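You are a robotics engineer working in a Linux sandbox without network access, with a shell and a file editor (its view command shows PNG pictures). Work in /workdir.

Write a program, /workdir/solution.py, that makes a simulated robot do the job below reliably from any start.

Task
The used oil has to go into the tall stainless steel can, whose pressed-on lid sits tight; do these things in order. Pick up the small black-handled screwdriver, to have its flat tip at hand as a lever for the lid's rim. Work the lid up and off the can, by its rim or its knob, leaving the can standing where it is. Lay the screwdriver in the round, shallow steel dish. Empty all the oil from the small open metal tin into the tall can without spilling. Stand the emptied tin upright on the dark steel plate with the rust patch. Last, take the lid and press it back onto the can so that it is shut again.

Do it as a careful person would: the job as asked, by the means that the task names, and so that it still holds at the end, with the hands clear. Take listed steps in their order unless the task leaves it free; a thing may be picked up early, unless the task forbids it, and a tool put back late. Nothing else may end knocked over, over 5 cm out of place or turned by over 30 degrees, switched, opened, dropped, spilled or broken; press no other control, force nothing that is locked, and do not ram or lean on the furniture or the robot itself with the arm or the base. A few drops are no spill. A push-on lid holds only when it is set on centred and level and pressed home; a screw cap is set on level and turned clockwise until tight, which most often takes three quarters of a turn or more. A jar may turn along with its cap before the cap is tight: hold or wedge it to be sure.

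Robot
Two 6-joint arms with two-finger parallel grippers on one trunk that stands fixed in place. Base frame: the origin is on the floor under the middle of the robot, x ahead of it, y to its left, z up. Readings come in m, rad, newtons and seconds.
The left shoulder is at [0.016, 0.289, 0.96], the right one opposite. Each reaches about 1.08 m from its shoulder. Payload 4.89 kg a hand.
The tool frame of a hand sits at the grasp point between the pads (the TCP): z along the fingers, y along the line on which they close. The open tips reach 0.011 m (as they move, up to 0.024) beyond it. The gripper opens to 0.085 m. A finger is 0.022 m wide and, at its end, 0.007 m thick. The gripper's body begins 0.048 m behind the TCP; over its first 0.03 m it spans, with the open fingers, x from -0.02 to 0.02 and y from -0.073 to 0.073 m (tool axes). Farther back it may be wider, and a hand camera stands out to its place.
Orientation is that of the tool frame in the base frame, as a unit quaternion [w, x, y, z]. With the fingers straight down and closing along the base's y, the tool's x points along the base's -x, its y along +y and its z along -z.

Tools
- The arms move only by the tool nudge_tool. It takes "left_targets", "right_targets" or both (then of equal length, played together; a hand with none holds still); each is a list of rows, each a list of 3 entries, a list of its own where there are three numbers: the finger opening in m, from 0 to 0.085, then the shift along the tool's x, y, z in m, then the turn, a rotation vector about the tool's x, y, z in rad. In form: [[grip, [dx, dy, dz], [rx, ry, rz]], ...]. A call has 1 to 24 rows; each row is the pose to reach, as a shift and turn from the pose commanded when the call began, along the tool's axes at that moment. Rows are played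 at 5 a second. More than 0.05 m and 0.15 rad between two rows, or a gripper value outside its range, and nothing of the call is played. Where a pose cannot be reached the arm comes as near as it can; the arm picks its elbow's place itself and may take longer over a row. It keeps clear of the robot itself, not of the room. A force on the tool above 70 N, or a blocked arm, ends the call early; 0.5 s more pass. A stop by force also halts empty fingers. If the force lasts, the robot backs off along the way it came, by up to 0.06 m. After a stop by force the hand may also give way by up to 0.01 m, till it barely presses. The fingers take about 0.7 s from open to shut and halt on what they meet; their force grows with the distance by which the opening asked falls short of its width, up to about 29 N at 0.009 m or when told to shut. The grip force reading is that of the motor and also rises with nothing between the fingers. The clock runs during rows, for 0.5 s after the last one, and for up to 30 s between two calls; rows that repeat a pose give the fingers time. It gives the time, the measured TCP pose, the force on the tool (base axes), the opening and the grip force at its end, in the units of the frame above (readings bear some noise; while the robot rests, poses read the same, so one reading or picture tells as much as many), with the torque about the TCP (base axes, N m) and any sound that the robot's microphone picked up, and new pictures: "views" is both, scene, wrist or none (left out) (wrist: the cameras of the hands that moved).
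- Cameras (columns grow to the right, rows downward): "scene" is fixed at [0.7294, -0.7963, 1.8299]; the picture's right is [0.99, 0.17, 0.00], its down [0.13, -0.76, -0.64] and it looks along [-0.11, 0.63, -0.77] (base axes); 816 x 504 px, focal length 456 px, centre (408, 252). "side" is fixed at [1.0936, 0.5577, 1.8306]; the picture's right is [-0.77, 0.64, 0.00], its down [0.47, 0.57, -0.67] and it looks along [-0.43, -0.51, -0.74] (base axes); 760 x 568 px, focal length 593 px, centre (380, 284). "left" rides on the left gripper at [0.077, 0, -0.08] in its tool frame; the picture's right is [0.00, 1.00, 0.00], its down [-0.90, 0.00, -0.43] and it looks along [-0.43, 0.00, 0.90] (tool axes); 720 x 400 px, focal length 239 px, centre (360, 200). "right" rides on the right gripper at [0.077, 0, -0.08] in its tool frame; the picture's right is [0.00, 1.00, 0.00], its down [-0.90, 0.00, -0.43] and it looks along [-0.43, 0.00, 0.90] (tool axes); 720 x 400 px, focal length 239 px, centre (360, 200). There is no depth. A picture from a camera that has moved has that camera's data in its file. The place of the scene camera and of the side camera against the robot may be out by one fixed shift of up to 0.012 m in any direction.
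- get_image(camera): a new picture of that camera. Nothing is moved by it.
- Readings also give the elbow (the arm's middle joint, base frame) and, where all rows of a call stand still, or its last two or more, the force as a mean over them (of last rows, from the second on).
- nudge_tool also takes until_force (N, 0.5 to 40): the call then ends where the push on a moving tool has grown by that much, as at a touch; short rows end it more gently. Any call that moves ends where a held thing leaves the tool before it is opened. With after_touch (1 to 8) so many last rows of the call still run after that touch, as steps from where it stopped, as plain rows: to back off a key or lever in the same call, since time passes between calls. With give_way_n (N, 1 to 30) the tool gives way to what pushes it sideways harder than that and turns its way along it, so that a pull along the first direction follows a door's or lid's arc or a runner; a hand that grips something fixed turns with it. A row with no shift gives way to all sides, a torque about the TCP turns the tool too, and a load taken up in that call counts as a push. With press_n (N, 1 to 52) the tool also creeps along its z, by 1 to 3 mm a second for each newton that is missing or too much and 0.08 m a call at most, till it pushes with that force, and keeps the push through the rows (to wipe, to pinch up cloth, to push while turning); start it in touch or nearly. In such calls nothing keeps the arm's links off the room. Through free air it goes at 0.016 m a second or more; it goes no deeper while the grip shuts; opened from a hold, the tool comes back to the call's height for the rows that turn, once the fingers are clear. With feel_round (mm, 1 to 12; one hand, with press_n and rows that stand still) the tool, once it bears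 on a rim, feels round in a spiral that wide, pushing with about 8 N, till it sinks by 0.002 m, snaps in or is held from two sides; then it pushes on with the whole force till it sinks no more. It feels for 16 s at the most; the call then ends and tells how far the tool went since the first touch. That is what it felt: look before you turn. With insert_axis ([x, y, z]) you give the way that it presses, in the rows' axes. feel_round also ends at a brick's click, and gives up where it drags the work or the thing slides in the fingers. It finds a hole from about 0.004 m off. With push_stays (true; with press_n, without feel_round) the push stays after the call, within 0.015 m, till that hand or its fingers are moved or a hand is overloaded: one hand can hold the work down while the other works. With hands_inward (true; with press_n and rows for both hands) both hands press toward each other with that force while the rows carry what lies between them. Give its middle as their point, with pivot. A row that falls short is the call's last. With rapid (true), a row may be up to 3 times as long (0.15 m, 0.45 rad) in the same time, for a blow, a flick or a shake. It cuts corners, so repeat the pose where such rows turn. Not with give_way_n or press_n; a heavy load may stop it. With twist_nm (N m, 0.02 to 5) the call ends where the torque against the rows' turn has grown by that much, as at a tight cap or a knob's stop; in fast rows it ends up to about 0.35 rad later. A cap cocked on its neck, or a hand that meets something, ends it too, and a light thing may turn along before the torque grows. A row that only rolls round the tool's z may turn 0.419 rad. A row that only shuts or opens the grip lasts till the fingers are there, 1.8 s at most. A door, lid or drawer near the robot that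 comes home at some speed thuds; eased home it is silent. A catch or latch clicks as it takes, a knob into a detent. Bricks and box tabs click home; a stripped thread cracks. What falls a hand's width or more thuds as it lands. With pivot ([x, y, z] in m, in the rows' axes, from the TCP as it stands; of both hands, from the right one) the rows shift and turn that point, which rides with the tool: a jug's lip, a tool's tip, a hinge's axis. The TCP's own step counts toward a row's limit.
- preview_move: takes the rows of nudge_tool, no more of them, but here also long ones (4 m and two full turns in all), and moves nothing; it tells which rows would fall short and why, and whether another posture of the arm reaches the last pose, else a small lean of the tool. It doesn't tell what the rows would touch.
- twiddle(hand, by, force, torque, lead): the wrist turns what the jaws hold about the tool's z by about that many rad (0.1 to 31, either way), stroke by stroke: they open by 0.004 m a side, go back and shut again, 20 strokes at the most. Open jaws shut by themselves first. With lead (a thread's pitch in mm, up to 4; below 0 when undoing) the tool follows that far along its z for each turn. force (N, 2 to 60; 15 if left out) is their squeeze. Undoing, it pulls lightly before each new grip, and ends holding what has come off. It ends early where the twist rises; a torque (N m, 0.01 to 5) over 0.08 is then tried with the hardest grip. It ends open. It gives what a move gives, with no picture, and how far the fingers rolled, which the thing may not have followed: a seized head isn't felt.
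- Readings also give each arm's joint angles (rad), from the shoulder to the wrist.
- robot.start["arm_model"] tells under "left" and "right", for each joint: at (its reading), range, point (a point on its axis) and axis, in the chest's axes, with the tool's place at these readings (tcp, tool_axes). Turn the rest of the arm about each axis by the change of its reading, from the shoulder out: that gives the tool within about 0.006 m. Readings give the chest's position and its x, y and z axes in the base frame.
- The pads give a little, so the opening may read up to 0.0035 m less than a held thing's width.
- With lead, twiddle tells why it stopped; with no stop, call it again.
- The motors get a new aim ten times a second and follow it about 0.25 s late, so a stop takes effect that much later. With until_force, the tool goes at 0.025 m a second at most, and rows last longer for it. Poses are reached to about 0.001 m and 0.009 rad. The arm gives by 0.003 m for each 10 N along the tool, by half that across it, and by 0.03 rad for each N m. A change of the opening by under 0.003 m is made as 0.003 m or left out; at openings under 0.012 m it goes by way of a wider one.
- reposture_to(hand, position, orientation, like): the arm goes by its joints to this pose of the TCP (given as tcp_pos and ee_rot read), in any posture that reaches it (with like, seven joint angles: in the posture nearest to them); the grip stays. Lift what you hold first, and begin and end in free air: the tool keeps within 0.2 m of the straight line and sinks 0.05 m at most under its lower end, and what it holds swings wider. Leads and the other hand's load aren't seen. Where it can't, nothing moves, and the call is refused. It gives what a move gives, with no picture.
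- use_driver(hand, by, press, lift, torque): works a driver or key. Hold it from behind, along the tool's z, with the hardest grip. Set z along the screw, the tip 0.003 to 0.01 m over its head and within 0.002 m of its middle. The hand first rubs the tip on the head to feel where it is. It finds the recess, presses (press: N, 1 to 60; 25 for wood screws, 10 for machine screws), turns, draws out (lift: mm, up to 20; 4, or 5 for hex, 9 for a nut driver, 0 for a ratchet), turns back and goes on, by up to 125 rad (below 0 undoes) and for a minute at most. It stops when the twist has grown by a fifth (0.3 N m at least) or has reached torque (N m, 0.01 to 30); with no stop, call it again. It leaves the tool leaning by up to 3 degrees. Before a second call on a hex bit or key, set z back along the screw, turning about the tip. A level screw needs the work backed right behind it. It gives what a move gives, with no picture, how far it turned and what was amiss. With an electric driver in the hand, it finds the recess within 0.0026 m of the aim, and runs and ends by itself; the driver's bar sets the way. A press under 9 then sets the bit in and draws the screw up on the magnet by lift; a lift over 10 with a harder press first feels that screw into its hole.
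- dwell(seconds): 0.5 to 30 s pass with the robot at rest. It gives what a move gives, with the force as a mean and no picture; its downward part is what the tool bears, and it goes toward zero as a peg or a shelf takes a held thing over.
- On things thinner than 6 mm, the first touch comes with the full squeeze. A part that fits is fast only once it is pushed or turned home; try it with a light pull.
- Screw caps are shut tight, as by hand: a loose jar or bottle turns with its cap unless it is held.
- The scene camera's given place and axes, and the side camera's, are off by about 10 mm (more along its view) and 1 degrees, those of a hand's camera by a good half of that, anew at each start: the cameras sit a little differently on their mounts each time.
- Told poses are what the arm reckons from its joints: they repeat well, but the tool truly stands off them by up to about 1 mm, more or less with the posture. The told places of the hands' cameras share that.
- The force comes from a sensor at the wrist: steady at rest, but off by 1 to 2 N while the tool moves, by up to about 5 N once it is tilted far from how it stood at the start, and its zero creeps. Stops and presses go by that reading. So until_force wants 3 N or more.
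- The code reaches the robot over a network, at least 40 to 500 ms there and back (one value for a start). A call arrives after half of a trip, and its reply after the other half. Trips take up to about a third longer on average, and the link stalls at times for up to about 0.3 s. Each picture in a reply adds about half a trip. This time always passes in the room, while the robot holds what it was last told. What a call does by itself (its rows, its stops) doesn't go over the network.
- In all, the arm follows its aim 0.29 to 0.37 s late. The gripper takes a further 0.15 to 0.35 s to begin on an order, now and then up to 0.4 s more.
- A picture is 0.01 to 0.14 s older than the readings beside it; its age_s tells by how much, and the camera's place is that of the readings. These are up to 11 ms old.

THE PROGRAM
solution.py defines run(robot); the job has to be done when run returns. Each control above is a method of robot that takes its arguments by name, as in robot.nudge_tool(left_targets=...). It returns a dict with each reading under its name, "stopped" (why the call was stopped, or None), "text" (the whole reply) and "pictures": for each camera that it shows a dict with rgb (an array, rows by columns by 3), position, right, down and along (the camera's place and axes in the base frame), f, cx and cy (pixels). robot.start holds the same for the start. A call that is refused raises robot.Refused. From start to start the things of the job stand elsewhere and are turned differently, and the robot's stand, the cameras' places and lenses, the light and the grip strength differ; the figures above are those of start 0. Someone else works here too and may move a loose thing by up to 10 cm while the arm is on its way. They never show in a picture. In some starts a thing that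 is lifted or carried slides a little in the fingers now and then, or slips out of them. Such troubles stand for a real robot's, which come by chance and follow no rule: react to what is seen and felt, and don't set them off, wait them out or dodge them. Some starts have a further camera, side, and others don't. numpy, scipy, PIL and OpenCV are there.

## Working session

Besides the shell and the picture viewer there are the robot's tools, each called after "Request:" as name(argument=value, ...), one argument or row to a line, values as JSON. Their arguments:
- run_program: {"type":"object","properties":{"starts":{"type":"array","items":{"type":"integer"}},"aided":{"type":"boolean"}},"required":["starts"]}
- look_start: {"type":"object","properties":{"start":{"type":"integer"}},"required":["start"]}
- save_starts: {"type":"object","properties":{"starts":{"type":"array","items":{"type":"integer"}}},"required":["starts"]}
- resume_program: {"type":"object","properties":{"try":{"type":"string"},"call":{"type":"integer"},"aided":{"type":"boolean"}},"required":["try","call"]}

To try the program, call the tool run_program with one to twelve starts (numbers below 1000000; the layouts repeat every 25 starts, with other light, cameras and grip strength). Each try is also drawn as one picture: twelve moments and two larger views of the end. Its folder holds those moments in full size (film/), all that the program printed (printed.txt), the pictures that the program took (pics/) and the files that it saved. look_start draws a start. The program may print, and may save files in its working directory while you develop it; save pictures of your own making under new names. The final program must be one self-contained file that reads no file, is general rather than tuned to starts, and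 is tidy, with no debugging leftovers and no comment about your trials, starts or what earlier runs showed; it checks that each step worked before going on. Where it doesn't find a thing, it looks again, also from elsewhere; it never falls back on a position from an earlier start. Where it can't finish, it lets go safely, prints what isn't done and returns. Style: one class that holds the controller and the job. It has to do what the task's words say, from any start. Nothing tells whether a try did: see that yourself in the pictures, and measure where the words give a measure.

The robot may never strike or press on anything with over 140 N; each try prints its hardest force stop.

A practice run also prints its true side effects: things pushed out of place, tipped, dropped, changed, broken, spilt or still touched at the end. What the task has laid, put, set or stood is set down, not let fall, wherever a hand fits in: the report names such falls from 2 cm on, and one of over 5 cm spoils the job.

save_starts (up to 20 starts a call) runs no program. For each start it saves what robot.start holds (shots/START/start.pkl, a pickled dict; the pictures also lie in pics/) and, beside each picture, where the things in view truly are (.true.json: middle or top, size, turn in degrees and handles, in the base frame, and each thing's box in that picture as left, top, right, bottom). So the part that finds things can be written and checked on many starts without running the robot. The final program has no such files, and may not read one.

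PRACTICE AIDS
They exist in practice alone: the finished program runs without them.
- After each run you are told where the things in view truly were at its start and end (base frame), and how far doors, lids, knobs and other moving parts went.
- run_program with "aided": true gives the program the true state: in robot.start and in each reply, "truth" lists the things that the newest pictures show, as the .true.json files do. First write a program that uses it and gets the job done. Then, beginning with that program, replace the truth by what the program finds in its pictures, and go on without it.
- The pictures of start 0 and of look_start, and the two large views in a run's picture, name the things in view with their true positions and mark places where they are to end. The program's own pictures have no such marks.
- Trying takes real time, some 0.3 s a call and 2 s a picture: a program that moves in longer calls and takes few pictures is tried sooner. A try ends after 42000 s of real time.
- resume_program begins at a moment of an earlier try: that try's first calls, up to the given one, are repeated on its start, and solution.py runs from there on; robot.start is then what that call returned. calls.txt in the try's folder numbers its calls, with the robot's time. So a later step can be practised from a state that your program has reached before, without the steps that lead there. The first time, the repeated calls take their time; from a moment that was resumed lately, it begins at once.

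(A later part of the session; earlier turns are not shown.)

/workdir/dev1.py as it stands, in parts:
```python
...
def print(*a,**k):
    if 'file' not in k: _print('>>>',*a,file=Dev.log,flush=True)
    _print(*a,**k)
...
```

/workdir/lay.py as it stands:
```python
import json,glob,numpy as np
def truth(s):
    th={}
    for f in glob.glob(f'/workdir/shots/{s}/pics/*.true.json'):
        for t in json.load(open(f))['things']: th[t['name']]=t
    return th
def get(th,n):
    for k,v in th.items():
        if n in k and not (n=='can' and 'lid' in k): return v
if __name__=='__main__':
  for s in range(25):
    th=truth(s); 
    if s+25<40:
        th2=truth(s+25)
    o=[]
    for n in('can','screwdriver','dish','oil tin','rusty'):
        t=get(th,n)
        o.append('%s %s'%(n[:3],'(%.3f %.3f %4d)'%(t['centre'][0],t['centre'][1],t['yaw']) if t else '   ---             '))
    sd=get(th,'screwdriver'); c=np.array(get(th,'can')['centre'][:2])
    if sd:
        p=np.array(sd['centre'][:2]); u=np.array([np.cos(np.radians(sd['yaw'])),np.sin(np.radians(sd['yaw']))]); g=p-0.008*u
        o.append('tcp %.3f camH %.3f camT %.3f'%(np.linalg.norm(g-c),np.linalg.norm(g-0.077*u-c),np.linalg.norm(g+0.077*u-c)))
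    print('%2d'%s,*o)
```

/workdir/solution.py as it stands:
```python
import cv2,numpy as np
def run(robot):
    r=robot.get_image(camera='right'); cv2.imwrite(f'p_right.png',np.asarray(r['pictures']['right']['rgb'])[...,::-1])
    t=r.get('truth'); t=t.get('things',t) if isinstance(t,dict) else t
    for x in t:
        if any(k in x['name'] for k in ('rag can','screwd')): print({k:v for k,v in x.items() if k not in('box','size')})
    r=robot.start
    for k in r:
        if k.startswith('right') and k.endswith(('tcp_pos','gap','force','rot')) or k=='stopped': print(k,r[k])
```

```bash
cd /workdir && cat src/e_job.py
```

```text
    # ------------------------------------------------------------------ taking and putting down

    def leaning(self, hand, lean, roll=0, swings=(0, 20, -20, 40, -40, 60, -60, 90, -90)):
        """A function that gives the hand's axes for work at a place, pointing away from the arm's foot or nearly."""
        return lambda place: [aim(self.outward(hand, place) + swing, lean, roll) for swing in swings]

    def tin_ways(self, lean, senses):
        """The same with the camera on top, where the wrist has to keep to one side of its stop."""
        return self.leaning("left", lean, 180, [sense * swing for swing in (20, 30, 45, 60, 80) for sense in senses])

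    def hold_at(self, name, foot, axes):
        """The TCP's place with a thing in the hand whose foot is at the given place."""
        if name == "lid":
            return foot + UP * (KNOB_HEIGHT - 0.001) - axes[:, 2] * 0.012
        if name == "tin":
            return foot + UP * TIN_GRASP
        return foot + UP * (HANDLE_WIDTH / 2 + np.abs(axes[2, :2]) @ (0.009, 0.012)) - axes[:, 2] * 0.0185

    def approach_merit(self, hand, name, foot, axes, opening, above=0.08):
        place = self.hold_at(name, foot, axes)
        but = (name, "can") if foot[2] == LID_SEAT else (name,)
        return self.merit(hand, [(place + UP * above, axes), (place, axes)], opening, but)

    def take(self, hand, name, foot, axes, opening, above):
        """Come down on a thing and shut the fingers on it; gives the upward force on the empty hand."""
        place = self.hold_at(name, foot, axes)
        self.opening[hand] = opening
        path = self.line(hand, place + UP * above, axes)
        if len(path) > 8 or self.merit(hand, path, opening, (name,), self.joints(hand)) <= 0.2:
            path = self.route(hand, place + UP * above, axes)
        self.play({hand: path})
        if name != "screwdriver":
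            self.check(name, self.look(hand))
        if self.move(hand, place, step=0.01, until_force=7) and self.pose(hand)[0][2] > place[2] + 0.003:
            self.shift(hand, UP * 0.02, step=0.01)
            raise RuntimeError(f"the fingers met something on the way to the {name}")
        empty = self.lift_force(hand)
        self.grip(hand, 0.0)
        if abs(self.gap(hand) - GRIP_WIDTH[name]) > 0.004:
            self.grip(hand, opening)
            raise RuntimeError(f"the fingers missed the {name}")
        self.held[hand], self.grasp_axes[hand], self.sag[hand] = name, axes, 0.0
        return empty

    def let_go(self, hand, foot):
        name, self.held[hand] = self.held[hand], None
        self.places[name] = foot
        self.grip(hand, min(WIDE_OPEN, GRIP_WIDTH[name] + (0.017 if name == "screwdriver" else 0.03)))
        self.shift(hand, UP * 0.055, step=0.015)

    def set_down(self, hand, foot, axes):
        """Lower the held thing till it bears and let it go.

        An early touch means that it has slid in the fingers. On the open bench it may also mean that something is
        in the way, so there it counts only when it comes a second time.
        """
        name = self.held[hand]
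        place = self.hold_at(name, foot, axes)
        self.go(hand, place + UP * 0.05, axes)
        self.move(hand, place + UP * (0.016 + self.sag[hand]), step=0.01, until_force=7)
        heights = [np.inf]
        for _ in range(3):
            touched = self.move(hand, place - UP * 0.012, step=0.003, until_force=4)
            heights.append(self.pose(hand)[0][2] - place[2])
            if heights[-1] < 0.003 or heights[-2] - heights[-1] < 0.002:
                break
            self.shift(hand, UP * 0.002)
        if touched and -0.006 < heights[-1] < (self.sag[hand] if foot[2] == BENCH else MOST_SAG) + 0.012:
            return self.let_go(hand, foot)
        self.sag[hand] = np.clip(heights[-1], 0, MOST_SAG)
        self.move(hand, place + UP * 0.05, step=0.01)
        raise RuntimeError(f"the {name} did not come to rest where it should")

    def put_aside(self, hand):
        """Set what a hand holds on a free spot of the bench."""
        name = self.held[hand]
        ways = {"lid": self.leaning(hand, 45, swings=(0, 25, -25)), "tin": self.tin_ways(50, [self.sense]),
                "screwdriver": lambda _: [yaw(by) @ self.grasp_axes[hand] for by in (0, 60, -60, 120, -120, 180)]}[name]
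        spots = [self.places[name]] * (name == "tin") + self.free_spots(name, hand)
        foot, axes = self.best([(foot, axes) for foot in spots for axes in ways(foot)],
                               lambda choice: self.approach_merit(hand, name, *choice, GRIP_WIDTH[name] + 0.02, 0.22),
                               f"put the {name} down")
        try:
            self.set_down(hand, foot, axes)
        finally:
            points, room = self.bare
            room[np.linalg.norm(points[..., :2] - foot[:2], axis=2) < 0.04 * bool(self.held[hand])] = 0

    # ------------------------------------------------------------------ the job

    def driver_ways(self, pitches, leans):
        """The hand's axes for a grasp across the screwdriver, tilted along and around its shaft."""
        shaft = self.turns["screwdriver"]
        return [turn(heading(shaft) * np.radians(lean)) @ aim(shaft + flip, pitch)
                for pitch in pitches for lean in leans for flip in (0, 180)]

    def topple_driver(self, foot):
        """Tip the standing screwdriver over with the shut fingers, toward the dish's middle or a free spot."""
        goals = self.free_spots("screwdriver", "right") if apart(foot, self.places["dish"]) > DISH_RADIUS else []
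        goal = min(goals or [self.places["dish"]], key=lambda spot: abs(apart(spot, foot) - 0.08))
        stroke = heading(bearing(goal - foot)) * 0.03
        begin, end = (foot + UP * 0.082 + stroke * sign for sign in (-1, 1))
        axes = self.best(self.leaning("right", 0)(foot) + self.leaning("right", 25)(foot), lambda axes: self.merit(
            "right", [(begin, axes), (end, axes)], 0.0, ("screwdriver",)), "tip the screwdriver over")
        self.opening["right"] = 0.0
        self.go("right", begin, axes)
        self.move("right", end, step=0.005, until_force=7)
        self.shift("right", UP * 0.05)
        self.opening["right"], self.places["screwdriver"] = 0.06, self.grounded("screwdriver", foot + stroke)

    def take_driver(self):
        """Take the screwdriver from above; from a tight place it is first taken aslant and moved to a free one."""
        name = "screwdriver"
        for _ in range(2):
            if self.held["right"]:
                return
            self.opening["right"] = 0.06
            handle = self.find(name, "right", lambda place: self.driver_ways([0], [0])
                               + self.leaning("right", 15)(place) + self.leaning("right", 35)(place))
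            shaft = heading(self.turns[name])
            foot = handle + shaft * 0.0085

            def merit(axes):
                return self.approach_merit("right", name, foot, axes, 0.022)

            ways = self.driver_ways([0], (0, 5, -5, 10, -10))
            tight = max(map(merit, ways)) < 0.1
            if tight:
                ways = self.driver_ways((0, 20, -20, 35, -35, -50, -62), (0, 10, -10, 18, -18, 25, -25))
            axes = self.best(ways, lambda axes: 2 * merit(axes), "take the screwdriver")
            self.take("right", name, foot, axes, 0.022, 0.05)
            tip = handle + shaft * (DRIVER_LENGTH - HANDLE_LENGTH / 2) + UP * HANDLE_WIDTH / 2
            self.driver_tip = axes.T @ (tip - self.aimed["right"][0])
            self.driver_used = tight
            self.shift("right", UP * 0.05, step=0.015)
            if tight:
                self.put_aside("right")
        if not self.held["right"]:
            raise RuntimeError("there is no room to take the screwdriver well")

    def lever_pose(self, tip, azimuth, rise):
        """The right hand's pose with the blade at a point, aimed along an azimuth and rising by some degrees."""
        axes = turn(heading(azimuth + 90) * np.radians(rise)) @ aim(azimuth - 90, 65, 90 * np.sign(self.driver_tip[0]))
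        return tip - axes @ self.driver_tip, axes

    def blade(self):
        place, axes = self.pose("right")
        return place + axes @ self.driver_tip

    def pry_lid(self):
        """Steady the can in the left hand's open fingers and lever the rim up from the other side."""
        def fork(azimuth, back=0.0):
            return at(self.places["can"] + heading(azimuth) * (0.051 + back), LID_SEAT - 0.01), aim(azimuth - 180, 62)

        def lever(azimuth, radius, height, rise=-5):
            return self.lever_pose(at(self.places["can"] - heading(azimuth) * radius, height), azimuth, rise)

        def merit(azimuth):
            poses = [lever(azimuth, 0.15, TRAVEL), lever(azimuth, 0.06, LID_SEAT), lever(azimuth, 0.06, LID_SEAT, 17)]
            return min(self.merit("right", poses, HANDLE_WIDTH, ("can", "lid")),
                       self.merit("left", [fork(azimuth, 0.04), fork(azimuth)], WIDE_OPEN, ("can", "lid")))

        if "lid" in self.lost:
            self.survey()
        azimuth = self.best((120, 110, 130, 100, 140, 90), merit, "lever the lid")
        toward = heading(azimuth)
        self.opening["left"] = WIDE_OPEN
        self.go("right", *lever(azimuth, 0.15, TRAVEL - 0.02))
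        self.find("lid", "left", lambda place: [aim(azimuth - 180, 25)] + self.leaning("left", 25)(place))
        self.go("left", *fork(azimuth, 0.04))
        self.move("right", *lever(azimuth, 0.05, LID_SEAT + LID_HEIGHT + 0.025))
        self.driver_used = True
        if not self.shift("right", -UP * 0.04, step=0.004, until_force=4):
            raise RuntimeError("the blade did not find the lid")
        rim = self.blade()[2] - LID_HEIGHT - 0.0025
        self.play({"right": [lever(azimuth, radius, rim + height) for radius, height in
                             ((0.05, 0.037), (0.08, 0.037), (0.08, -0.0055), (0.07, -0.0055))],
                   "left": self.line("left", *fork(azimuth, 0.008), rows=3)})
        for firmness in (1, 2, 3):
            self.lever_once(azimuth, rim, firmness)
            if not self.lid_fast:
                break
        self.play({"right": self.line("right", self.aimed["right"][0] - toward * 0.05, rows=2),
                   "left": self.line("left", self.aimed["left"][0] + toward * 0.04, rows=2)})
        if self.lid_fast:
            raise RuntimeError("the lid is still fast")

    def lever_once(self, azimuth, rim, firmness):
        """Pinch the can between fingers and blade, lever till the lid pops, and raise its rim off the catch."""
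        toward, low = heading(azimuth), self.aimed["left"][0][2]
        if not self.play({hand: self.line(hand, self.aimed[hand][0] + toward * 0.022 * sign, step=0.003)
                          for hand, sign in (("right", 1), ("left", -1))}, until_force=4):
            raise RuntimeError("the hands did not find the can's wall")
        tip, squeeze = at(self.blade(), rim + 0.0015 * firmness), toward * (0.0063 + 0.0007 * firmness)
        self.move("right", *self.lever_pose(tip, azimuth, -5), rows=3)
        self.play({"right": self.line("right", self.aimed["right"][0] + squeeze, rows=4),
                   "left": self.line("left", at(self.aimed["left"][0] - squeeze, low - 0.002), rows=4)})
        for rise in (3, 11):
            self.move("right", *self.lever_pose(tip + squeeze, azimuth, rise), rows=4)
            if not self.lid_fast:
                self.move("right", *self.lever_pose(tip + squeeze, azimuth, rise / 2 + 11), rows=4)
                break
        lift = 0.0 if self.lid_fast else 0.005
        self.play({"right": self.line("right", at(self.pose("right")[0], self.aimed["right"][0][2] + lift), rows=10),
                   "left": self.line("left", at(self.pose("left")[0] + toward * 0.001, low), rows=10)})
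        self.shift("right", UP * lift, rows=3)
        self.move("right", *self.lever_pose(at(self.blade(), rim - 0.006), azimuth, -5), rows=8)
        self.play({hand: self.line(hand, self.aimed[hand][0] + toward * 0.007 * sign)
                   for hand, sign in (("right", -1), ("left", 1))})

    def take_lid(self):
        """Take the lid by its knob and lift it a little; tells whether it came alone."""
        self.opening["left"] = WIDE_OPEN
        foot = self.find("lid", "left", self.leaning("left", 25))
        axes = self.best(self.leaning("left", 45)(foot),
                         lambda axes: self.approach_merit("left", "lid", foot, axes, 0.05), "take the lid")
        empty = self.take("left", "lid", foot, axes, 0.05, 0.035)
        self.shift("left", UP * 0.007, rows=3)
        if foot[2] == LID_SEAT and empty - self.lift_force("left") > 3.2:
            self.shift("left", -UP * 0.007, rows=4)
            self.let_go("left", foot)
            self.lid_fast = True
            return False
        self.shift("left", UP * 0.04, step=0.01)
        return True

    def open_can(self):
        if not self.held["left"]:
            if self.lid_fast:
                if self.held["right"] and self.driver_used:
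                    self.put_aside("right")
                self.take_driver()
                self.pry_lid()
            self.rest("right")
            if not self.take_lid():
                raise RuntimeError("the lid is still fast")
        self.put_aside("left")
        self.rest("left")

    def lay_driver(self):
        name = "screwdriver"
        try:
            self.take_driver()
        except RuntimeError:
            if self.held["right"] or self.places[name][2] != BENCH + DISH_FLOOR or self.failures < 3:
                raise
            print("The screwdriver has fallen into the dish out of the fingers' reach; it may not lie flat there.")
            return self.rest("right")
        floor = self.find("dish", "right", self.leaning("right", 15)) + UP * DISH_FLOOR
        axes = self.best(self.leaning("right", 0)(floor),
                         lambda axes: self.approach_merit("right", name, floor, axes, 0.03), "reach into the dish")
        foot = floor - axes[:, 0] * np.sign(self.driver_tip[0]) * 0.008
        self.set_down("right", foot, axes)
        self.grip("right", 0.06)
        self.confirm(name, "dish", "right", self.leaning("right", 15), 0.05)
        self.rest("right")

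    def pour_path(self, level, sense, slant):
        """Poses that roll the tin over from a level grasp, keeping its lip above the middle of the can."""
        azimuth, tin_axis = bearing(level[:, 2]), level.T @ UP
        path = []
        for lean, roll in zip(np.r_[np.linspace(50, slant, 5), [slant] * 60, np.linspace(slant + 3, 72, 12)],
                              np.r_[[0] * 5, 3:181:3, [180] * 12]):
            axes = aim(azimuth, lean, 180 - sense * roll)
            mouth = axes @ tin_axis
            downhill = mouth * mouth[2] - UP + heading(azimuth) * 1e-6
            lip = mouth * (TIN_HEIGHT - TIN_GRASP) + downhill / np.linalg.norm(downhill) * TIN_RADIUS
            height = CAN_TOP + 0.022 + (TIN_HEIGHT + MOST_SAG - 0.008) * max(mouth[2], 0)
            path.append((at(self.places["can"], height) - lip, axes))
        return path

    def plan_pour(self, sense):
        """The best path for rolling the tin over in this sense, and its merit."""
        paths = [self.pour_path(level, sense, slant) for slant in (35, 42, 49)
                 for level in self.tin_ways(50, [sense])(self.places["can"])]
        merits = [self.merit("left", path[::8] + path[-1:], 2 * TIN_RADIUS, ("tin",)) for path in paths]
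        return paths[int(np.argmax(merits))], max(merits)

    def take_tin(self):
        if self.held["left"]:
            return
        self.opening["left"] = WIDE_OPEN
        pours = {sense: self.plan_pour(sense)[1] for sense in (-1, 1)}
        senses = [sense for sense in sorted(pours, key=pours.get, reverse=True) if pours[sense] > 0]
        foot = self.find("tin", "left", self.tin_ways(20, senses))
        self.sense, axes = self.best(
            [(sense, axes) for sense in senses for axes in self.tin_ways(50, [sense])(foot)],
            lambda choice: self.approach_merit("left", "tin", foot, choice[1], WIDE_OPEN), "take the tin")
        self.take("left", "tin", foot, axes, WIDE_OPEN, 0.055)

    def pour_oil(self):
        for taken_anew in (False, True):
            self.take_tin()
            self.find("can", "left", self.tin_ways(50, [self.sense]))
            if taken_anew or self.in_mouth(self.look("left"))[1] < 0.55:
                break
            self.sag["left"] = MOST_SAG
            self.put_aside("left")
        path, merit = self.plan_pour(self.sense)
        if merit <= 0:
            raise RuntimeError("there is no safe way to pour")
        self.go("left", *path[0])
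        self.check("can", self.look("left"))
        self.play({"left": path[1:25]})
        for seconds in (4, 10, 20):
            self.play({"left": path[25:]})
            self.note(self.robot.dwell(seconds=seconds))
            self.play({"left": path[:23:-2]})
            oil = self.in_mouth(self.look("left"))[0]
            if oil < 0.03:
                break
        self.play({"left": path[22::-2]})
        if oil >= 0.03:
            raise RuntimeError("there is still oil in the tin")

    def stand_tin(self):
        self.take_tin()
        ways = self.tin_ways(50, [self.sense])
        top = self.find("plate", "left", ways) + UP * PLATE_HEIGHT
        self.set_down("left", top, self.best(
            ways(top), lambda axes: self.approach_merit("left", "tin", top, axes, WIDE_OPEN), "reach the plate"))
        view = self.confirm("tin", "plate", "left", self.tin_ways(20, [self.sense]), 0.025)
        foot = self.locate("tin", [view], top, 0.025)[0]
        if self.match("tin's floor", [view], foot, 0.002, 0.0005, [0])[0][2] < SHAPES["tin's floor"][2]:
            raise RuntimeError("the tin does not stand upright")

    def hook_rim(self, resting, axes, push):
        """Centre a lid that rests on the can's rim: dip its near side, slide that against the wall and level it."""
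        ahead = heading(bearing(axes[:, 2]))
        arm = resting - at(self.places["can"] - ahead * CAN_RADIUS, CAN_TOP)
        dip = turn(np.cross(ahead, UP) * np.radians(9))
        self.move("left", resting + UP * 0.008, rows=2)
        self.move("left", resting + dip @ arm - arm - ahead * 0.008 + UP * 0.005, dip @ axes, rows=3)
        touched = self.shift("left", -UP * 0.012, step=0.003, until_force=4)
        self.shift("left", ahead * (0.008 + push) + UP * 0.001 * touched, step=0.003, until_force=4)
        self.shift("left", arm - dip @ arm, axes=axes, rows=4, until_force=4)

    def feel_for_seat(self, place, axes):
        """Lower the lid, which may hang low in the fingers, till it sinks past the can's rim; tells whether it did."""
        highest = 0.0
        for push in (0.0, 0.005, 0.007, 0.009):
            if push:
                self.hook_rim(place + UP * highest, axes, push)
            self.move("left", at(self.aimed["left"][0], place[2] - 0.004), axes, step=0.003, until_force=4)
            height = self.pose("left")[0][2] - place[2]
            highest = max(highest, height)
            if height < max(0.017, highest - 0.01):
                return True
        return False

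    def shut_can(self):
        if self.held["left"]:
            self.put_aside("left")
        if self.places["lid"][2] != LID_SEAT:
            self.find("can", "left", self.leaning("left", 25))
        if not self.take_lid():
            return
        seat = at(self.places["can"], LID_SEAT)
        axes = self.best(self.leaning("left", 45)(seat),
                         lambda axes: self.approach_merit("left", "lid", seat, axes, 0.05), "put the lid on")
        place = self.hold_at("lid", seat, axes)
        self.go("left", place + UP * 0.045, axes)
        free = self.lift_force("left")
        if self.feel_for_seat(place, axes):
            for _ in range(12):
                if self.lid_fast or self.reply["left_ft_force"][2] - free > 48:
                    break
                self.shift("left", -UP * 0.003, rows=2)
            self.move("left", self.pose("left")[0] + UP * 0.001, rows=3)
        if not self.lid_fast:
            self.move("left", at(self.aimed["left"][0], place[2] + 0.045), step=0.008)
            raise RuntimeError("the lid did not go home")
        self.let_go("left", seat)

    def clear_hands(self, for_good):
        """Take the hands back; with for_good, after setting down what they hold."""
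        for hand in HANDS:
            try:
                if self.held[hand] and for_good:
                    self.put_aside(hand)
                if self.held[hand] not in ("tin", "lid"):
                    self.rest(hand)
            except (RuntimeError, self.robot.Refused) as trouble:
                print(f"The {hand} hand is not clear: {trouble}.")

    def work(self):
        steps = [(self.take_driver, "picking up the screwdriver"), (self.open_can, "taking the lid off"),
                 (self.lay_driver, "laying the screwdriver in the dish"), (self.pour_oil, "pouring the oil"),
                 (self.stand_tin, "standing the tin on the plate"), (self.shut_can, "shutting the can")]
        while steps and self.failures < 5:
            try:
                steps[0][0]()
                steps, self.failures = steps[1:], 0
            except (RuntimeError, self.robot.Refused) as trouble:
                print(f"Trouble with {steps[0][1]}: {trouble}.")
                self.failures += 1
                self.clear_hands(False)
        self.clear_hands(True)
        print("Not done: " + ", ".join(what for _, what in steps) + "." if steps else "The job is done.")


def run(robot):
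    OilJob(robot).work()
```

```bash
cd /workdir && cat src/c_vision.py; echo ------; cat dev1.py; echo ------; cat mkkeep.py; echo ------; cat dev4.py; echo -----; cat dev5.py; echo -----; cat sm.sh; echo ----; cat tg.py; echo ----; cat off.py; echo; ls
```

```text
    # ------------------------------------------------------------------ pictures

    def look(self, hand):
        """A picture from the camera of a hand at rest, with all that is needed to measure in it."""
        self.note(self.robot.dwell(seconds=0.5))
        self.aimed[hand] = self.pose(hand)
        self.note(self.robot.get_image(camera=hand))
        return self.view(hand, self.reply["pictures"][hand], self.pose(hand), self.gap(hand))

    @staticmethod
    def view(hand, picture, tool, gap):
        rgb = np.asarray(picture["rgb"], np.float32)
        return {"hand": hand, "rgb": rgb, "grey": rgb.mean(axis=2), "tool": tool, "gap": gap, "f": picture["f"],
                "eye": np.array(picture["position"], float), "middle": np.array([picture["cx"], picture["cy"]]) - 0.5,
                "frame": np.array([picture[axis] for axis in ("right", "down", "along")], float).T}

    def camera(self, view, mount=None):
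        """Place and axes of a view's camera, corrected for how it sits on the hand."""
        mount = self.mount[view["hand"]] if mount is None else mount
        return view["eye"] + view["frame"] @ mount[:3], view["frame"] @ turn(mount[3:])

    def project(self, view, points):
        eye, frame = self.camera(view)
        local = (points - eye) @ frame
        return (local[..., :2] * view["f"] / np.maximum(local[..., 2:], 1e-3) + view["middle"]).astype(np.float32)

    def back_project(self, view, pixels, height, mount=None):
        """Where the rays through these pixels meet a level plane."""
        eye, frame = self.camera(view, mount)
        rays = (pixels - view["middle"]) / view["f"] @ frame[:, :2].T + frame[:, 2]
        return eye + rays * (height - eye[2]) / np.minimum(rays[..., 2:], -1e-3)

    def unhidden(self, view):
        """1 where the hand's own fingers leave the picture free."""
        place, axes = view["tool"]
        half = view["gap"] / 2
        reach = 0.025 - 0.014 * (view["gap"] / WIDE_OPEN) ** 2
        pad = [(0.012, half, half + 0.009, reach), (0.012, half, half + 0.016, -0.027)]
        link = [(0.019, half - 0.012, half + 0.02, -0.022), (0.02, 0.0, half + 0.04, -0.06)]
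        palm = [(0.035, 0.0, 0.045, -0.05), (0.035, 0.0, 0.045, -0.08)]
        free = np.ones(view["grey"].shape, np.uint8)
        for side, part in itertools.product((-1, 1), (pad, link, palm)):
            corners = np.array([[x, side * y, z] for wide, *ys, z in part for x in (-wide, wide) for y in ys])
            cv2.fillConvexPoly(free, cv2.convexHull(self.project(view, corners @ axes.T + place)).astype(np.int32), 0)
        free[[0, -1]] = free[:, [0, -1]] = 0
        return cv2.erode(free, np.ones((7, 7), np.uint8)).astype(np.float32)

    def sample(self, view, points, layer="grey"):
        """What the picture shows at a grid of points, and which of them can be seen."""
        pixels = self.project(view, points)
        return (cv2.remap(view[layer], pixels, None, cv2.INTER_LINEAR, borderMode=cv2.BORDER_REPLICATE),
                cv2.remap(self.unhidden(view), pixels, None, cv2.INTER_NEAREST) > 0)

    def calibrate(self, views):
        """Find how a camera sits on its hand: the bench's grain has to agree between all its views."""
        hand, step, half = views[0]["hand"], 0.0015, 14
        points = grid(views[0]["tool"][0] * [0, 0.6, 0] + [0.8, 0, BENCH], (0.27, 0.5), step)
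        for search, slack in ((22, 0.003), (6, 0.0008), (3, 0.0004)):
            flats, usable = [], []
            for view in views:
                flat, seen = self.sample(view, points)
                flat = np.log(flat + 10)
                flats.append(cv2.GaussianBlur(flat, (0, 0), 1.0) - cv2.GaussianBlur(flat, (0, 0), 5))
                sight = self.camera(view)[0] - points
                seen &= sight[..., 2] > 0.5 * np.linalg.norm(sight, axis=2)
                usable.append(cv2.erode(seen.astype(np.uint8), np.ones((2 * half + 1,) * 2, np.uint8)) > 0)
            pairs, edge = [], half + search
            for a, b in itertools.combinations(range(len(views)), 2):
                matches = []
                for i, j in np.argwhere((usable[a] & usable[b])[edge:-edge:20, edge:-edge:20]) * 20 + edge:
                    scores = cv2.matchTemplate(flats[b][i - edge:i + edge + 1, j - edge:j + edge + 1],
                                               flats[a][i - half:i + half + 1, j - half:j + half + 1],
                                               cv2.TM_CCOEFF_NORMED)
                    peak = summit(scores)
                    if peak and scores.max() > 0.7:
                        matches.append((points[i, j], points[i, j] + at(peak[0] - search, 0) * step, peak[1]))
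                if matches:
                    here, there, sharpness = map(np.array, zip(*matches))
                    pairs.append((views[a], self.project(views[a], here), views[b], self.project(views[b], there),
                                  sharpness))
            if sum(len(pair[1]) for pair in pairs) < 40:
                raise RuntimeError(f"the {hand} camera does not see the bench")

            def misfit(mount):
                gaps = [np.einsum("nij,nj->ni", sharpness, (self.back_project(a, in_a, BENCH, mount)
                                                            - self.back_project(b, in_b, BENCH, mount))[:, :2])
                        for a, in_a, b, in_b, sharpness in pairs]
                return np.r_[np.concatenate(gaps).ravel() / slack, mount / 0.02]

            fit = least_squares(misfit, self.mount[hand], loss="cauchy", x_scale=0.01)
            self.mount[hand] = fit.x
        self.wood[hand] = np.log(10 + np.median(np.concatenate(
            [cv2.remap(a["rgb"], in_a[None], None, cv2.INTER_LINEAR)[0] for a, in_a, *_ in pairs]), axis=0))
------
import pickle
np.set_printoptions(precision=4,suppress=True,linewidth=200)
class Dev(OilJob):
    dump=[]; tr={}; log=open('log.txt','w')
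    def say(s,*a): print(s.reply['time_s'],*a,file=s.log,flush=True)
    def note(s,r):
        t=r.get('truth')
        if isinstance(t,dict): t=t.get('things',t)
        for x in t or []:
            n=x['name']
            k='lid' if 'can lid' in n else 'can' if 'rag can' in n else 'screwdriver' if 'screwdriver' in n else 'dish' if 'dish' in n else 'tin' if 'oil tin' in n else 'plate' if 'rusty' in n else None
            if k: s.tr[k]=x
        h=[l for l in r['text'].split('\n') if l.startswith('heard')]
        if h: s.say('   ',h)
        if r['stopped'] and 'changed by as much' not in r['stopped']: s.say('    STOP',r['stopped'][:150])
        OilJob.note(s,r)
    def look(s,h):
        v=OilJob.look(s,h); pic=dict(s.reply['pictures'][h]); pic['rgb']=cv2.imencode('.png',pic['rgb'])[1]
        s.dump.append(dict(hand=h,pic=pic,pose=s.pose(h),gap=s.gap(h),truth=dict(s.tr),tag=None)); return v
    def locate(s,name,views,middle,halves):
        p,a,sc=OilJob.locate(s,name,views,middle,halves); e=''
        if len(views)==1: s.dump[-1]['tag']=(name,middle,dict(s.places),dict(s.held))
        if name in s.tr:
            c=np.array(s.tr[name]['centre']); y=s.tr[name]['yaw']
            if name=='screwdriver': c=c-heading(y)*0.0165
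            e='err %s %s'%(((p-c)[:2]*1000).round(1),round((a-y+180)%360-180) if name=='screwdriver' else '')
        s.say('see',len(s.dump)-1,name,p.round(4),a,'score %.2f'%sc,e); return p,a,sc
    def in_mouth(s,v):
        o=OilJob.in_mouth(s,v); s.say('oil,wood',np.round(o,3)); return o
    def take(s,hand,name,*a):
        f=OilJob.take(s,hand,name,*a); s.say('took',name,s.pose(hand)[0],s.gap(hand),'F0',f); return f
    def lift_force(s,h):
        f=OilJob.lift_force(s,h); s.say('    Fz',h,f); return f
    def let_go(s,hand,foot):
        s.say('let go',s.held[hand],foot,'dz',round(1000*(s.pose(hand)[0]-s.hold_at(s.held[hand],foot,s.pose(hand)[1]))[2],1),np.round(s.reply[hand+'_ft_force'],1)); OilJob.let_go(s,hand,foot)
    def check(s,name,view):
        f=lambda d:s.match(name,[view],s.places[name]+d,0.006,0.0005,[s.turns[name]])[0][2]
        s.say('check',len(s.dump)-1,name,'%.2f'%f(0),'off',*['%.2f'%max(f(heading(a)*r) for a in range(0,360,60)) for r in (0.02,0.06)])
        return OilJob.check(s,name,view)
    def best(s,choices,merit,what):
        c=OilJob.best(choices,merit,what); m=merit(c)
        if m<0.6: s.say('tight',what,round(m,2))
        return c
    def feel_for_seat(s,place,axes):
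        t=s.reply['time_s']; r=OilJob.feel_for_seat(s,place,axes); s.say('seat',r,'%.0fs'%(s.reply['time_s']-t),((s.pose('left')[0]-place)*1e3).round(1)); return r
    lev=None
    def lever_once(s,az,rim,*a):
        s.say('lever',az,round(rim,4),*a)
        if s.lev is None or s.lev[2]!=rim: s.f0={h:np.array(s.reply[h+'_ft_force']) for h in HANDS}
        s.lev=(az,True,rim)
        try: return OilJob.lever_once(s,az,rim,*a)
        finally: s.lev=(az,False,rim)
    def play(s,paths,**k):
        try: st=OilJob.play(s,paths,**k)
        except RuntimeError as e:
            s.say('  ERR',e,{h:(p[-1][0].round(3),s.pose(h)[0].round(3),s.joints(h).round(2)) for h,p in paths.items()}); s.say(s.reply['text'][:600]); raise
        if s.lev and s.lev[1]:
            u=heading(s.lev[0]); v=heading(s.lev[0]+90); o=[]; c=at(s.places['can'],0)
            for h in ('right','left'):
                f=np.array(s.reply[h+'_ft_force'])-s.f0[h]; p=s.blade() if h=='right' else s.pose(h)[0]; e=s.pose(h)[0]-s.aimed[h][0]
                o+=['%s u%6.1f v%5.1f z%7.1f e%5.1f %4.1f F %5.1f %5.1f %5.1f |'%(h[0],(p-c)@u*1e3,(p-c)@v*1e3,p[2]*1e3,e@u*1e3,e[2]*1e3,f@u,f@v,f[2])]
            s.say(*o,'gap %.1f'%(s.gap('right')*1e3))
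        return st
_print=print
def print(*a,**k):
    if 'file' not in k: _print('>>>',*a,file=Dev.log,flush=True)
    _print(*a,**k)
def run(robot):
    s=Dev(robot)
    try: s.work()
    finally: pickle.dump(s.dump,open('views.pkl','wb')); pickle.dump((s.mount,s.wood),open('mount.pkl','wb'))
------
import pickle,sys,numpy as np
s=pickle.load(open(f'/workdir/shots/{int(sys.argv[1])%25}/start.pkl','rb'))
keep={k:s[k] for k in ('arm_model','chest axes','chest position','left_joint angles','right_joint angles')}
def plain(x):
    if isinstance(x,dict): return {k:plain(v) for k,v in x.items()}
    if isinstance(x,(list,tuple,np.ndarray)): return [plain(v) for v in x]
    return x.item() if isinstance(x,np.generic) else x
open('/workdir/keep.py','w').write('KEEP=%r\n'%plain(keep)+'''
def resumed(robot,cls=None):
    class R:
        def __getattr__(s,k): return getattr(robot,k)
    r=R(); r.start={**robot.start,**KEEP}; s=(cls or Dev)(r); s.reply={**r.start,**robot.start}; return s
''')
------
KEEP={'arm_model': {'left': {'at': [0.43371, -0.12479, 0.0, 1.23691, 1.11335, 1.57062, 0.43441], 'range': [[-2.96706, 2.96706], [-1.65806, 1.95477], [0.0, 0.0], [0.03491, 2.86234], [-1.15192, 4.76475], [-2.96706, 2.96706], [-3.05433, 3.05433]], 'point': [[0.06, 0.42, 0.0], [0.002, 0.2948, 0.0], [0.002, 0.2948, 0.0], [0.009, 0.4359, 0.4217], [0.328, 0.2882, 0.5952], [0.2746, 0.1729, 0.5952], [0.3655, 0.1308, 0.4954]], 'axis': [[0.0, 0.0, -1.0], [0.4202, 0.9074, 0.0], [0.0, 0.0, 0.0], [0.4202, 0.9074, 0.0], [-0.4202, -0.9074, 0.0], [0.9074, -0.4202, 0.0013], [-0.001, 0.0008, 1.0]], 'slides': [False, False, False, False, False, False, False], 'tcp': [0.3656, 0.1307, 0.3533], 'tool_axes': [[-1.0, -0.0008, -0.001], [-0.0008, 1.0, -0.0008], [0.001, -0.0008, -1.0]]}, 'right': {'at': [0.44576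, -0.1117, 0.0, 1.22627, 1.11527, 1.57027, 0.44576], 'range': [[-2.96706, 2.96706], [-1.65806, 1.95477], [0.0, 0.0], [0.03491, 2.86234], [-1.15192, 4.76475], [-2.96706, 2.96706], [-3.05433, 3.05433]], 'point': [[0.06, -0.42, 0.0], [0.0005, -0.2955, 0.0], [0.0005, -0.2955, 0.0], [0.0143, -0.4341, 0.4224], [0.3318, -0.2824, 0.595], [0.277, -0.1678, 0.595], [0.3673, -0.1246, 0.4951]], 'axis': [[0.0, 0.0, 1.0], [-0.4312, 0.9023, 0.0], [0.0, 0.0, 0.0], [-0.4312, 0.9023, 0.0], [0.4312, -0.9023, 0.0], [-0.9023, -0.4312, -0.0007], [0.0004, 0.0008, -1.0]], 'slides': [False, False, False, False, False, False, False], 'tcp': [0.3674, -0.1245, 0.3531], 'tool_axes': [[-1.0, -0.0001, -0.0004], [-0.0001, 1.0, 0.0008], [0.0004, 0.0008, -1.0]]}}, 'chest axes': [[1.0, 0.0, 0.0], [0.0, 1.0, 0.0], [0.0, 0.0, 1.0]], 'chest position': [0.0, 0.0, 0.9599], 'left_joint angles': [0.433, -0.126, 0.0, 1.237, 1.114, 1.571, 0.435], 'right_joint angles': [0.445, -0.112, 0.0, 1.227, 1.115, 1.571, 0.445]}

def run(robot):
    import types
    class R:
        def __getattr__(s,k): return getattr(robot,k)
    r=R(); r.start={**robot.start,**KEEP}; s=Dev(r); s.reply={**r.start,**robot.start}
    try:
        s.opening['right']=0.06; s.survey(); s.places['screwdriver']=s.places['dish'].copy()
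        for i in range(4):
            try: s.lay_driver(); break
            except RuntimeError as e: print('lay',e); s.clear_hands(False)
        t=s.tr['screwdriver']; s.say('DROP end',(np.array(t['centre'])-s.places['dish']).round(3),t.get('foot_top_z'))
    finally: pickle.dump(s.dump,open('views.pkl','wb')); pickle.dump((s.mount,s.wood),open('mount.pkl','wb'))
-----
import random
class P(Dev):
    def hook(s, place, axes):
        ahead=heading(bearing(axes[:,2])); hs=[]
        for count in range(4):
            s.move("left", at(s.aimed["left"][0], place[2] - 0.004), step=0.003, until_force=3)
            hs.append(round((s.pose("left")[0][2]-place[2])*1e3))
            if hs[-1] < 15 or hs[-1] < max(hs)-10 or count==3: return count,hs
            touch = at(place, s.pose("left")[0][2])
            edge = at(s.places["can"], CAN_TOP) - ahead * CAN_RADIUS
            dip = turn(np.cross(ahead, UP) * np.radians(9))
            def pose(forward, depth): return edge + ahead * forward - UP * depth + dip @ (touch - edge), dip @ axes
            s.move("left", touch + UP*0.008, rows=2)
            s.move("left", *pose(-0.008, -0.005), rows=3)
            t=s.move("left", *pose(-0.008, 0.007), step=0.003, until_force=3); hs.append(('d',t,round((s.pose('left')[0]-pose(0,0)[0])[2]*1e3,1))) if 0 else None
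            a=round((s.pose('left')[0]-pose(0,0)[0])[2]*1e3,1)
            t2=s.shift("left", ahead*0.013+UP*0.001*t, step=0.003, until_force=3)
            b=round((s.pose('left')[0]-pose(0,0)[0])@ahead*1e3,1)
            s.note(s.robot.get_image(camera='left')); l=s.tr['lid']; c=s.tr['can']
            print('     dip',t,a,'push',t2,b,s.reply['left_ft_force'],'lid tilt',l['tilt'],l['foot_top_z'],'can',c['centre'],c['tilt'])
            s.move("left", s.aimed["left"][0] + (touch-edge) - dip @ (touch-edge), axes, rows=4, until_force=3)
def run(robot):
    s=resumed(robot,P); s.held['left']='lid'; s.opening['left']=0.0; s.lid_fast=False; s.places['can']=np.array([.72,.07,.88])
    rng=random.Random(1); ahead=bearing(s.aimed['left'][1][:,2]); axes=s.aimed['left'][1]
    base=s.pose('left')[0]-UP*0.045
    for i in range(10):
        s.note(s.robot.get_image(camera='left')); l=s.tr['lid']; c=s.tr['can']
        true=at(s.pose('left')[0]+np.array(c['centre'])-l['centre'],base[2])
        off=np.array([(-3,3,-1,1,-4)[i%5]*1e-3,(2,-2)[i%2]*1e-3,0])
        place=true+yaw(ahead)@off; s.places['can']=at(place+axes[:,2]*0.012,BENCH)
        s.move('left',place+UP*0.045,axes)
        print((off*1e3).round(1),'tilt',l['tilt'],'gap',s.gap('left'),c['centre']); print('   ->',s.hook(place,axes))
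        s.move('left',at(s.aimed['left'][0],base[2]+0.045),step=0.008)
-----
for d in $@; do echo "== ${d##*runs/}: $(grep -E "lever |heard" $d/log.txt | grep -v '>>>' | awk '{$1="";printf "%s|",$0}' | sed "s/\['heard: //g; s/'\]//g; s/lever //g; s/ 1\.0[0-9]* / /g") $(grep ' check ' $d/log.txt | awk '{printf "%s %s/%s ",$4,$5,$7}') $(tail -1 $d/calls.txt | cut -d' ' -f2)s"; grep -E '>>>|tight|DROP|seat True [0-9][0-9]|seat True [5-9]|seat False' $d/log.txt | grep -v 'job is done' | cut -c1-130; done
----
from off import *
import collections
rng=np.random.default_rng(0); C=collections.defaultdict(list)
for k in range(150):
    n=k%25; s=job(n); th=truth(n)
    for nm,key in KEY.items():
        c=get(th,key)['centre']; s.places[nm]=at(c,LID_SEAT if nm=='lid' else BENCH)
    while True:
        r=rng.uniform(0.066,0.13); h=s.places['can']+heading(rng.uniform(170,350))*r; a=rng.uniform(0,360)
        ends=[h+heading(a)*t for t in np.linspace(-0.024,0.057,9)]
        if min(apart(e,s.places['can']) for e in ends)>0.065 and all(min(apart(e,s.places[o]) for e in ends)>SIZES[o][0]+0.01 for o in('tin','dish')) and h[0]>0.58: break
    s.turns['screwdriver']=a; s.places['screwdriver']=h; foot=h+heading(a)*0.0085
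    m=lambda ax:s.approach_merit('right','screwdriver',foot,ax,0.022)
    res='none'
    if max(map(m,s.driver_ways([0],(0,5,-5,10,-10))))>=0.1: res='plain'
    else:
        for L in ((0,),(10,-10),(18,-18),(25,-25)):
            if any(m(ax)>0.05 for ax in s.driver_ways((0,20,-20,35,-35,-50,-62),L)): res=L[0]; break
    C[res].append(round(r,3))
for k,v in C.items(): print(k,len(v),np.percentile(v,(0,50,100)))
----
"offline helpers"
import pickle,glob,numpy as np,cv2,time,types,sys
from lay import truth,get
from mont import mont
np.set_printoptions(precision=4,suppress=True,linewidth=200)
src=''.join(open(f).read() for f in sorted(glob.glob('/workdir/src/*.py')))
open('/workdir/sol_off.py','w').write(src)
from sol_off import *
KEY={'can':'can','lid':'can lid','screwdriver':'screwdriver','dish':'dish','tin':'oil tin','plate':'rusty'}
def job(n):
    r=types.SimpleNamespace(start=pickle.load(open(f'/workdir/shots/{n%25}/start.pkl','rb'))); return OilJob(r)
def load(d):
    n=int(d.split('start')[-1]); s=job(n); V=[]
    for v in pickle.load(open(d+'/views.pkl','rb')):
        pic=dict(v['pic']); pic['rgb']=cv2.imdecode(pic['rgb'],1); w=s.view(v['hand'],pic,v['pose'],v['gap']); w['truth']=v.get('truth'); w['tag']=v.get('tag'); V.append(w)
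    th=truth(n%25); T={k:get(th,v) for k,v in KEY.items()}
    return n,s,V,T
DIRS=sorted(glob.glob('/workdir/runs/02[34]_start*'),key=lambda d:int(d.split('start')[-1]))
def bgr(a): return np.ascontiguousarray(np.clip(a,0,255).astype('u1')[...,::-1]) if a.ndim==3 else cv2.cvtColor(np.clip(a,0,255).astype('u1'),cv2.COLOR_GRAY2BGR)
def cal(d):
    n,s,V,T=load(d)
    try: s.mount,s.wood=pickle.load(open(d+'/mount.pkl','rb'))
    except FileNotFoundError:
        for h in HANDS: s.calibrate([v for v in V[:10] if v['hand']==h])
        pickle.dump((s.mount,s.wood),open(d+'/mount.pkl','wb'))
    s.map_bench(V[:10])
    return n,s,V,T
import json
def recon(d):
    n=int(d.split('start')[-1]); s=job(n); V=[]
    C=np.array([[0,1,0],[-0.9,0,-0.43],[-0.43,0,0.9]]).T
    s0=s.robot.start; p0=s0['pictures']['left']; P,A=s.pose('left')
    C=A.T@np.array([p0[k] for k in('right','down','along')],float).T; E=A.T@(np.array(p0['position'])-P)
    for f in sorted(glob.glob(d+'/pics/*.png')):
        b=f.split('/')[-1]
        if b.startswith('000'): continue
        h=b[4:-4]; pic=json.load(open(f[:-3]+'json')); pic['rgb']=cv2.imread(f)[...,::-1]
        A=np.array([pic[k] for k in('right','down','along')],float).T@C.T
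        V.append(s.view(h,pic,(np.array(pic['position'])-A@E,A),0.085 if h=='left' or len(V)<10 else 0.06))
    try: s.mount,s.wood=pickle.load(open(d+'/mount.pkl','rb'))
    except FileNotFoundError:
        for h in HANDS: s.calibrate([v for v in V[:10] if v['hand']==h])
        pickle.dump((s.mount,s.wood),open(d+'/mount.pkl','wb'))
    s.map_bench(V[:10])
    for name in SIZES:
        if name in s.lost: s.record(name,*s.locate(name,V[:10],np.array([0.74,0,LID_SEAT if name=='lid' else BENCH]),(0.24,0.68))[:2])
    return s,V

__pycache__
bare.py
chain.py
crops.py
dbg.py
dev0.py
dev1.py
dev2.py
dev3.py
dev4.py
dev5.py
e1.py
e10.py
e11.py
e12.py
e13.py
e14.py
e15.py
e16.py
e17.py
e18.py
e19.py
e2.py
e20.py
e21.py
e3.py
e4.py
e5.py
e6.py
e7.py
e8.py
e9.py
fake.py
final_050.py
final_051.py
fp.py
jumps.py
keep.py
kin.py
last.sh
lay.py
lib.py
lint.py
lv.sh
maps.pkl
mc.py
mk.sh
mkkeep.py
mont.py
off.py
ortho.py
pics
pm.py
probe.py
pv.py
rnd.py
runs
sag.py
sag2.py
sag3.py
scan.py
sd.py
sd2.py
sd3.py
shots
sm.sh
sol_off.py
solution.py
sp.py
src
src_bak_035
src_bak_039
src_bak_046
st.py
start0
t.py
t2.py
tab.py
tg.py
um.py
up.py
v
v.py
v1.py
v2.py
v3.py
v4.py
```

```bash
cd /workdir && cp final_051.py solution.py && python3 - <<'E'
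from lay import truth
import collections, numpy as np
C=collections.defaultdict(list)
for n in range(25):
    th=truth(n)
    for x in (th.values() if isinstance(th,dict) else th):
        C[x['name']].append((x['centre'],x.get('foot_top_z'),x.get('size')))
for k,v in C.items():
    c=np.array([a[0] for a in v]); print(k,len(v),c.min(0),c.max(0),v[0][1],v[0][2])
E
cat lint.py; cat chain.py | head -60
```

```text
small screwdriver 25 [ 0.578 -0.34   0.886] [ 0.764 -0.043  0.886] [0.88, 0.893] [0.081, 0.013, 0.013]
stainless rag can 25 [ 0.649 -0.134  0.971] [0.884 0.235 0.971] [0.88, 1.062] [0.117, 0.117, 0.182]
steel parts dish 25 [ 0.62  -0.534  0.901] [ 0.817 -0.238  0.901] [0.88, 0.922] [0.15, 0.146, 0.042]
open oil tin 25 [0.579 0.006 0.901] [0.817 0.376 0.901] [0.88, 0.922] [0.066, 0.066, 0.042]
rusty steel plate 25 [0.599 0.283 0.885] [0.843 0.574 0.885] [0.88, 0.89] [0.14, 0.09, 0.01]
rag can lid 25 [ 0.649 -0.134  1.064] [0.884 0.235 1.064] [1.042, 1.086] [0.126, 0.126, 0.044]
import ast,builtins,symtable
src=open('/workdir/solution.py').read(); t=ast.parse(src)
c=[n for n in t.body if isinstance(n,ast.ClassDef)][0]
meth={f.name for f in c.body if isinstance(f,ast.FunctionDef)}
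init=[f for f in c.body if getattr(f,'name','')=='__init__'][0]
attrs=lambda n,k:{a.attr for a in ast.walk(n) if isinstance(a,ast.Attribute) and getattr(a.value,'id','')=='self' and isinstance(a.ctx,k)}
used=attrs(c,ast.Load); print('undefined attrs',used-meth-attrs(init,ast.Store)); print('unused',(meth|attrs(init,ast.Store))-used-{'__init__','work'})
top=symtable.symtable(src,'s','exec'); g={s.get_name() for s in top.get_symbols() if s.is_assigned() or s.is_imported() or s.is_namespace()}
ref=set()
def walk(x):
    for s in x.get_symbols():
        if s.is_referenced() and (x is top or s.is_global()): ref.add(s.get_name())
    for k in x.get_children(): walk(k)
walk(top); print('undefined names',ref-g-set(dir(builtins))); print('unused globals',g-ref-{'run'})
print('long lines',[i+1 for i,l in enumerate(src.split('\n')) if len(l)>120])
"offline planning chain with truth in place of vision"
from off import *
import inspect,os,copy
from scipy.spatial.transform import Rotation as Rot
class Refused(Exception): pass
class Fake:
    Refused=Refused
    def __init__(s): s.start=pickle.load(open('/workdir/shots/0/start.pkl','rb'))
class Sim(OilJob):
    def setup(s,T,bare,corner):
        s.T=T; s.q={h:s.home[h] for h in HANDS}; s.p=dict(s.aimed); s.bare0=bare; s.corner=corner; s.msg=[]; s.near=(9,''); s.clear=(9,''); s.rows=0; s.wood={h:0 for h in HANDS}
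    def pose(s,h): return s.p[h] if hasattr(s,'p') else OilJob.pose(s,h)
    def joints(s,h): return s.q[h] if hasattr(s,'q') else OilJob.joints(s,h)
    def gap(s,h): return GRIP_WIDTH[s.taking] if s.opening[h]==0 else s.opening[h]
    def note(s,r): pass
    def lift_force(s,h): return 0
    def take(s,hand,name,*a): s.taking=name; return OilJob.take(s,hand,name,*a)
    def let_go(s,hand,foot):
        n=s.held[hand]; s.T[n]=(foot-(heading(s.T[n][1])*0.0085 if n=='screwdriver' else 0),s.T[n][1]); OilJob.let_go(s,hand,foot)
    def look(s,h): return None
    def check(s,*a): pass
    def match(s,*a): return [(0,0,1)]
    def in_mouth(s,v): return 0,0
    def locate(s,name,views,middle,halves): return s.T[name][0],s.T[name][1],1.0
    def map_bench(s,v): s.bare=s.bare0[0],s.bare0[1].copy()
    def lever_once(s,*a): OilJob.lever_once(s,*a); s.lid_fast=False
    def best(s,choices,merit,what):
        c=OilJob.best(choices,merit,what); m=merit(c)
        if m<0.5: s.msg.append('tight %s %.2f'%(what,m))
        return c
    def plan_pour(s,sense):
        p,m=OilJob.plan_pour(s,sense)
        if s.held['left'] and m<0.5: s.msg.append('tight pour %.2f'%m)
        return p,m
    def balls(s,h):
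        place,axes,pts,_=s.forward(h,s.q[h])
        c=[HAND_BALLS[:,:3]@axes.T+place,[place],np.linspace(pts[2],pts[3],6),[pts[4]]]; r=np.r_[HAND_BALLS[:,3],0.02,[0.06]*7]
        return np.vstack(c),r
    def play(s,paths,**k):
        st=[f.function for f in inspect.stack(0)[1:7]]; who=next((f for f in st if f not in('move','shift','go','grip','<dictcomp>')),''); touch=k.get('until_force')==4
        n=max(map(len,paths.values()))
        if touch: n=max(1,n-(1 if who=='feel_for_seat' else 4))
        if who=='feel_for_seat' and touch: s.lid_fast=True
        bad=0
        for i in range(n):
            for h,p in paths.items():
                pl,R=p[min(i,len(p)-1)]
                assert np.linalg.norm(pl-s.p[h][0])<0.0501 and np.linalg.norm(turn_vector(R@s.p[h][1].T))<0.1501,(who,pl-s.p[h][0])
                q=s.inverse(h,pl,R,s.q[h]); s.p[h]=s.aimed[h]=(pl,R)
                if q is None:
                    bad+=1
                    if i==n-1:
                        q=s.inverse(h,pl,R); s.msg.append('UNREACH end %s %s'%(who,h))
                        if q is not None: s.q[h]=q
                else:
                    s.q[h]=q
                    if 'go' in st[:2] or who in('take','survey'):
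                        c=s.clearance(h,q,s.opening[h] or 0.02,tuple(s.T) if who=='survey' else ('screwdriver',)+((s.taking,) if who=='take' else ())+(('lid','can') if who=='pry_lid' and pl[2]<1.1 else ()))
                        s.clear=min(s.clear,(round(c,3),who+' '+h))
            if i%2==0 and who not in('pry_lid','lever_once'):
```

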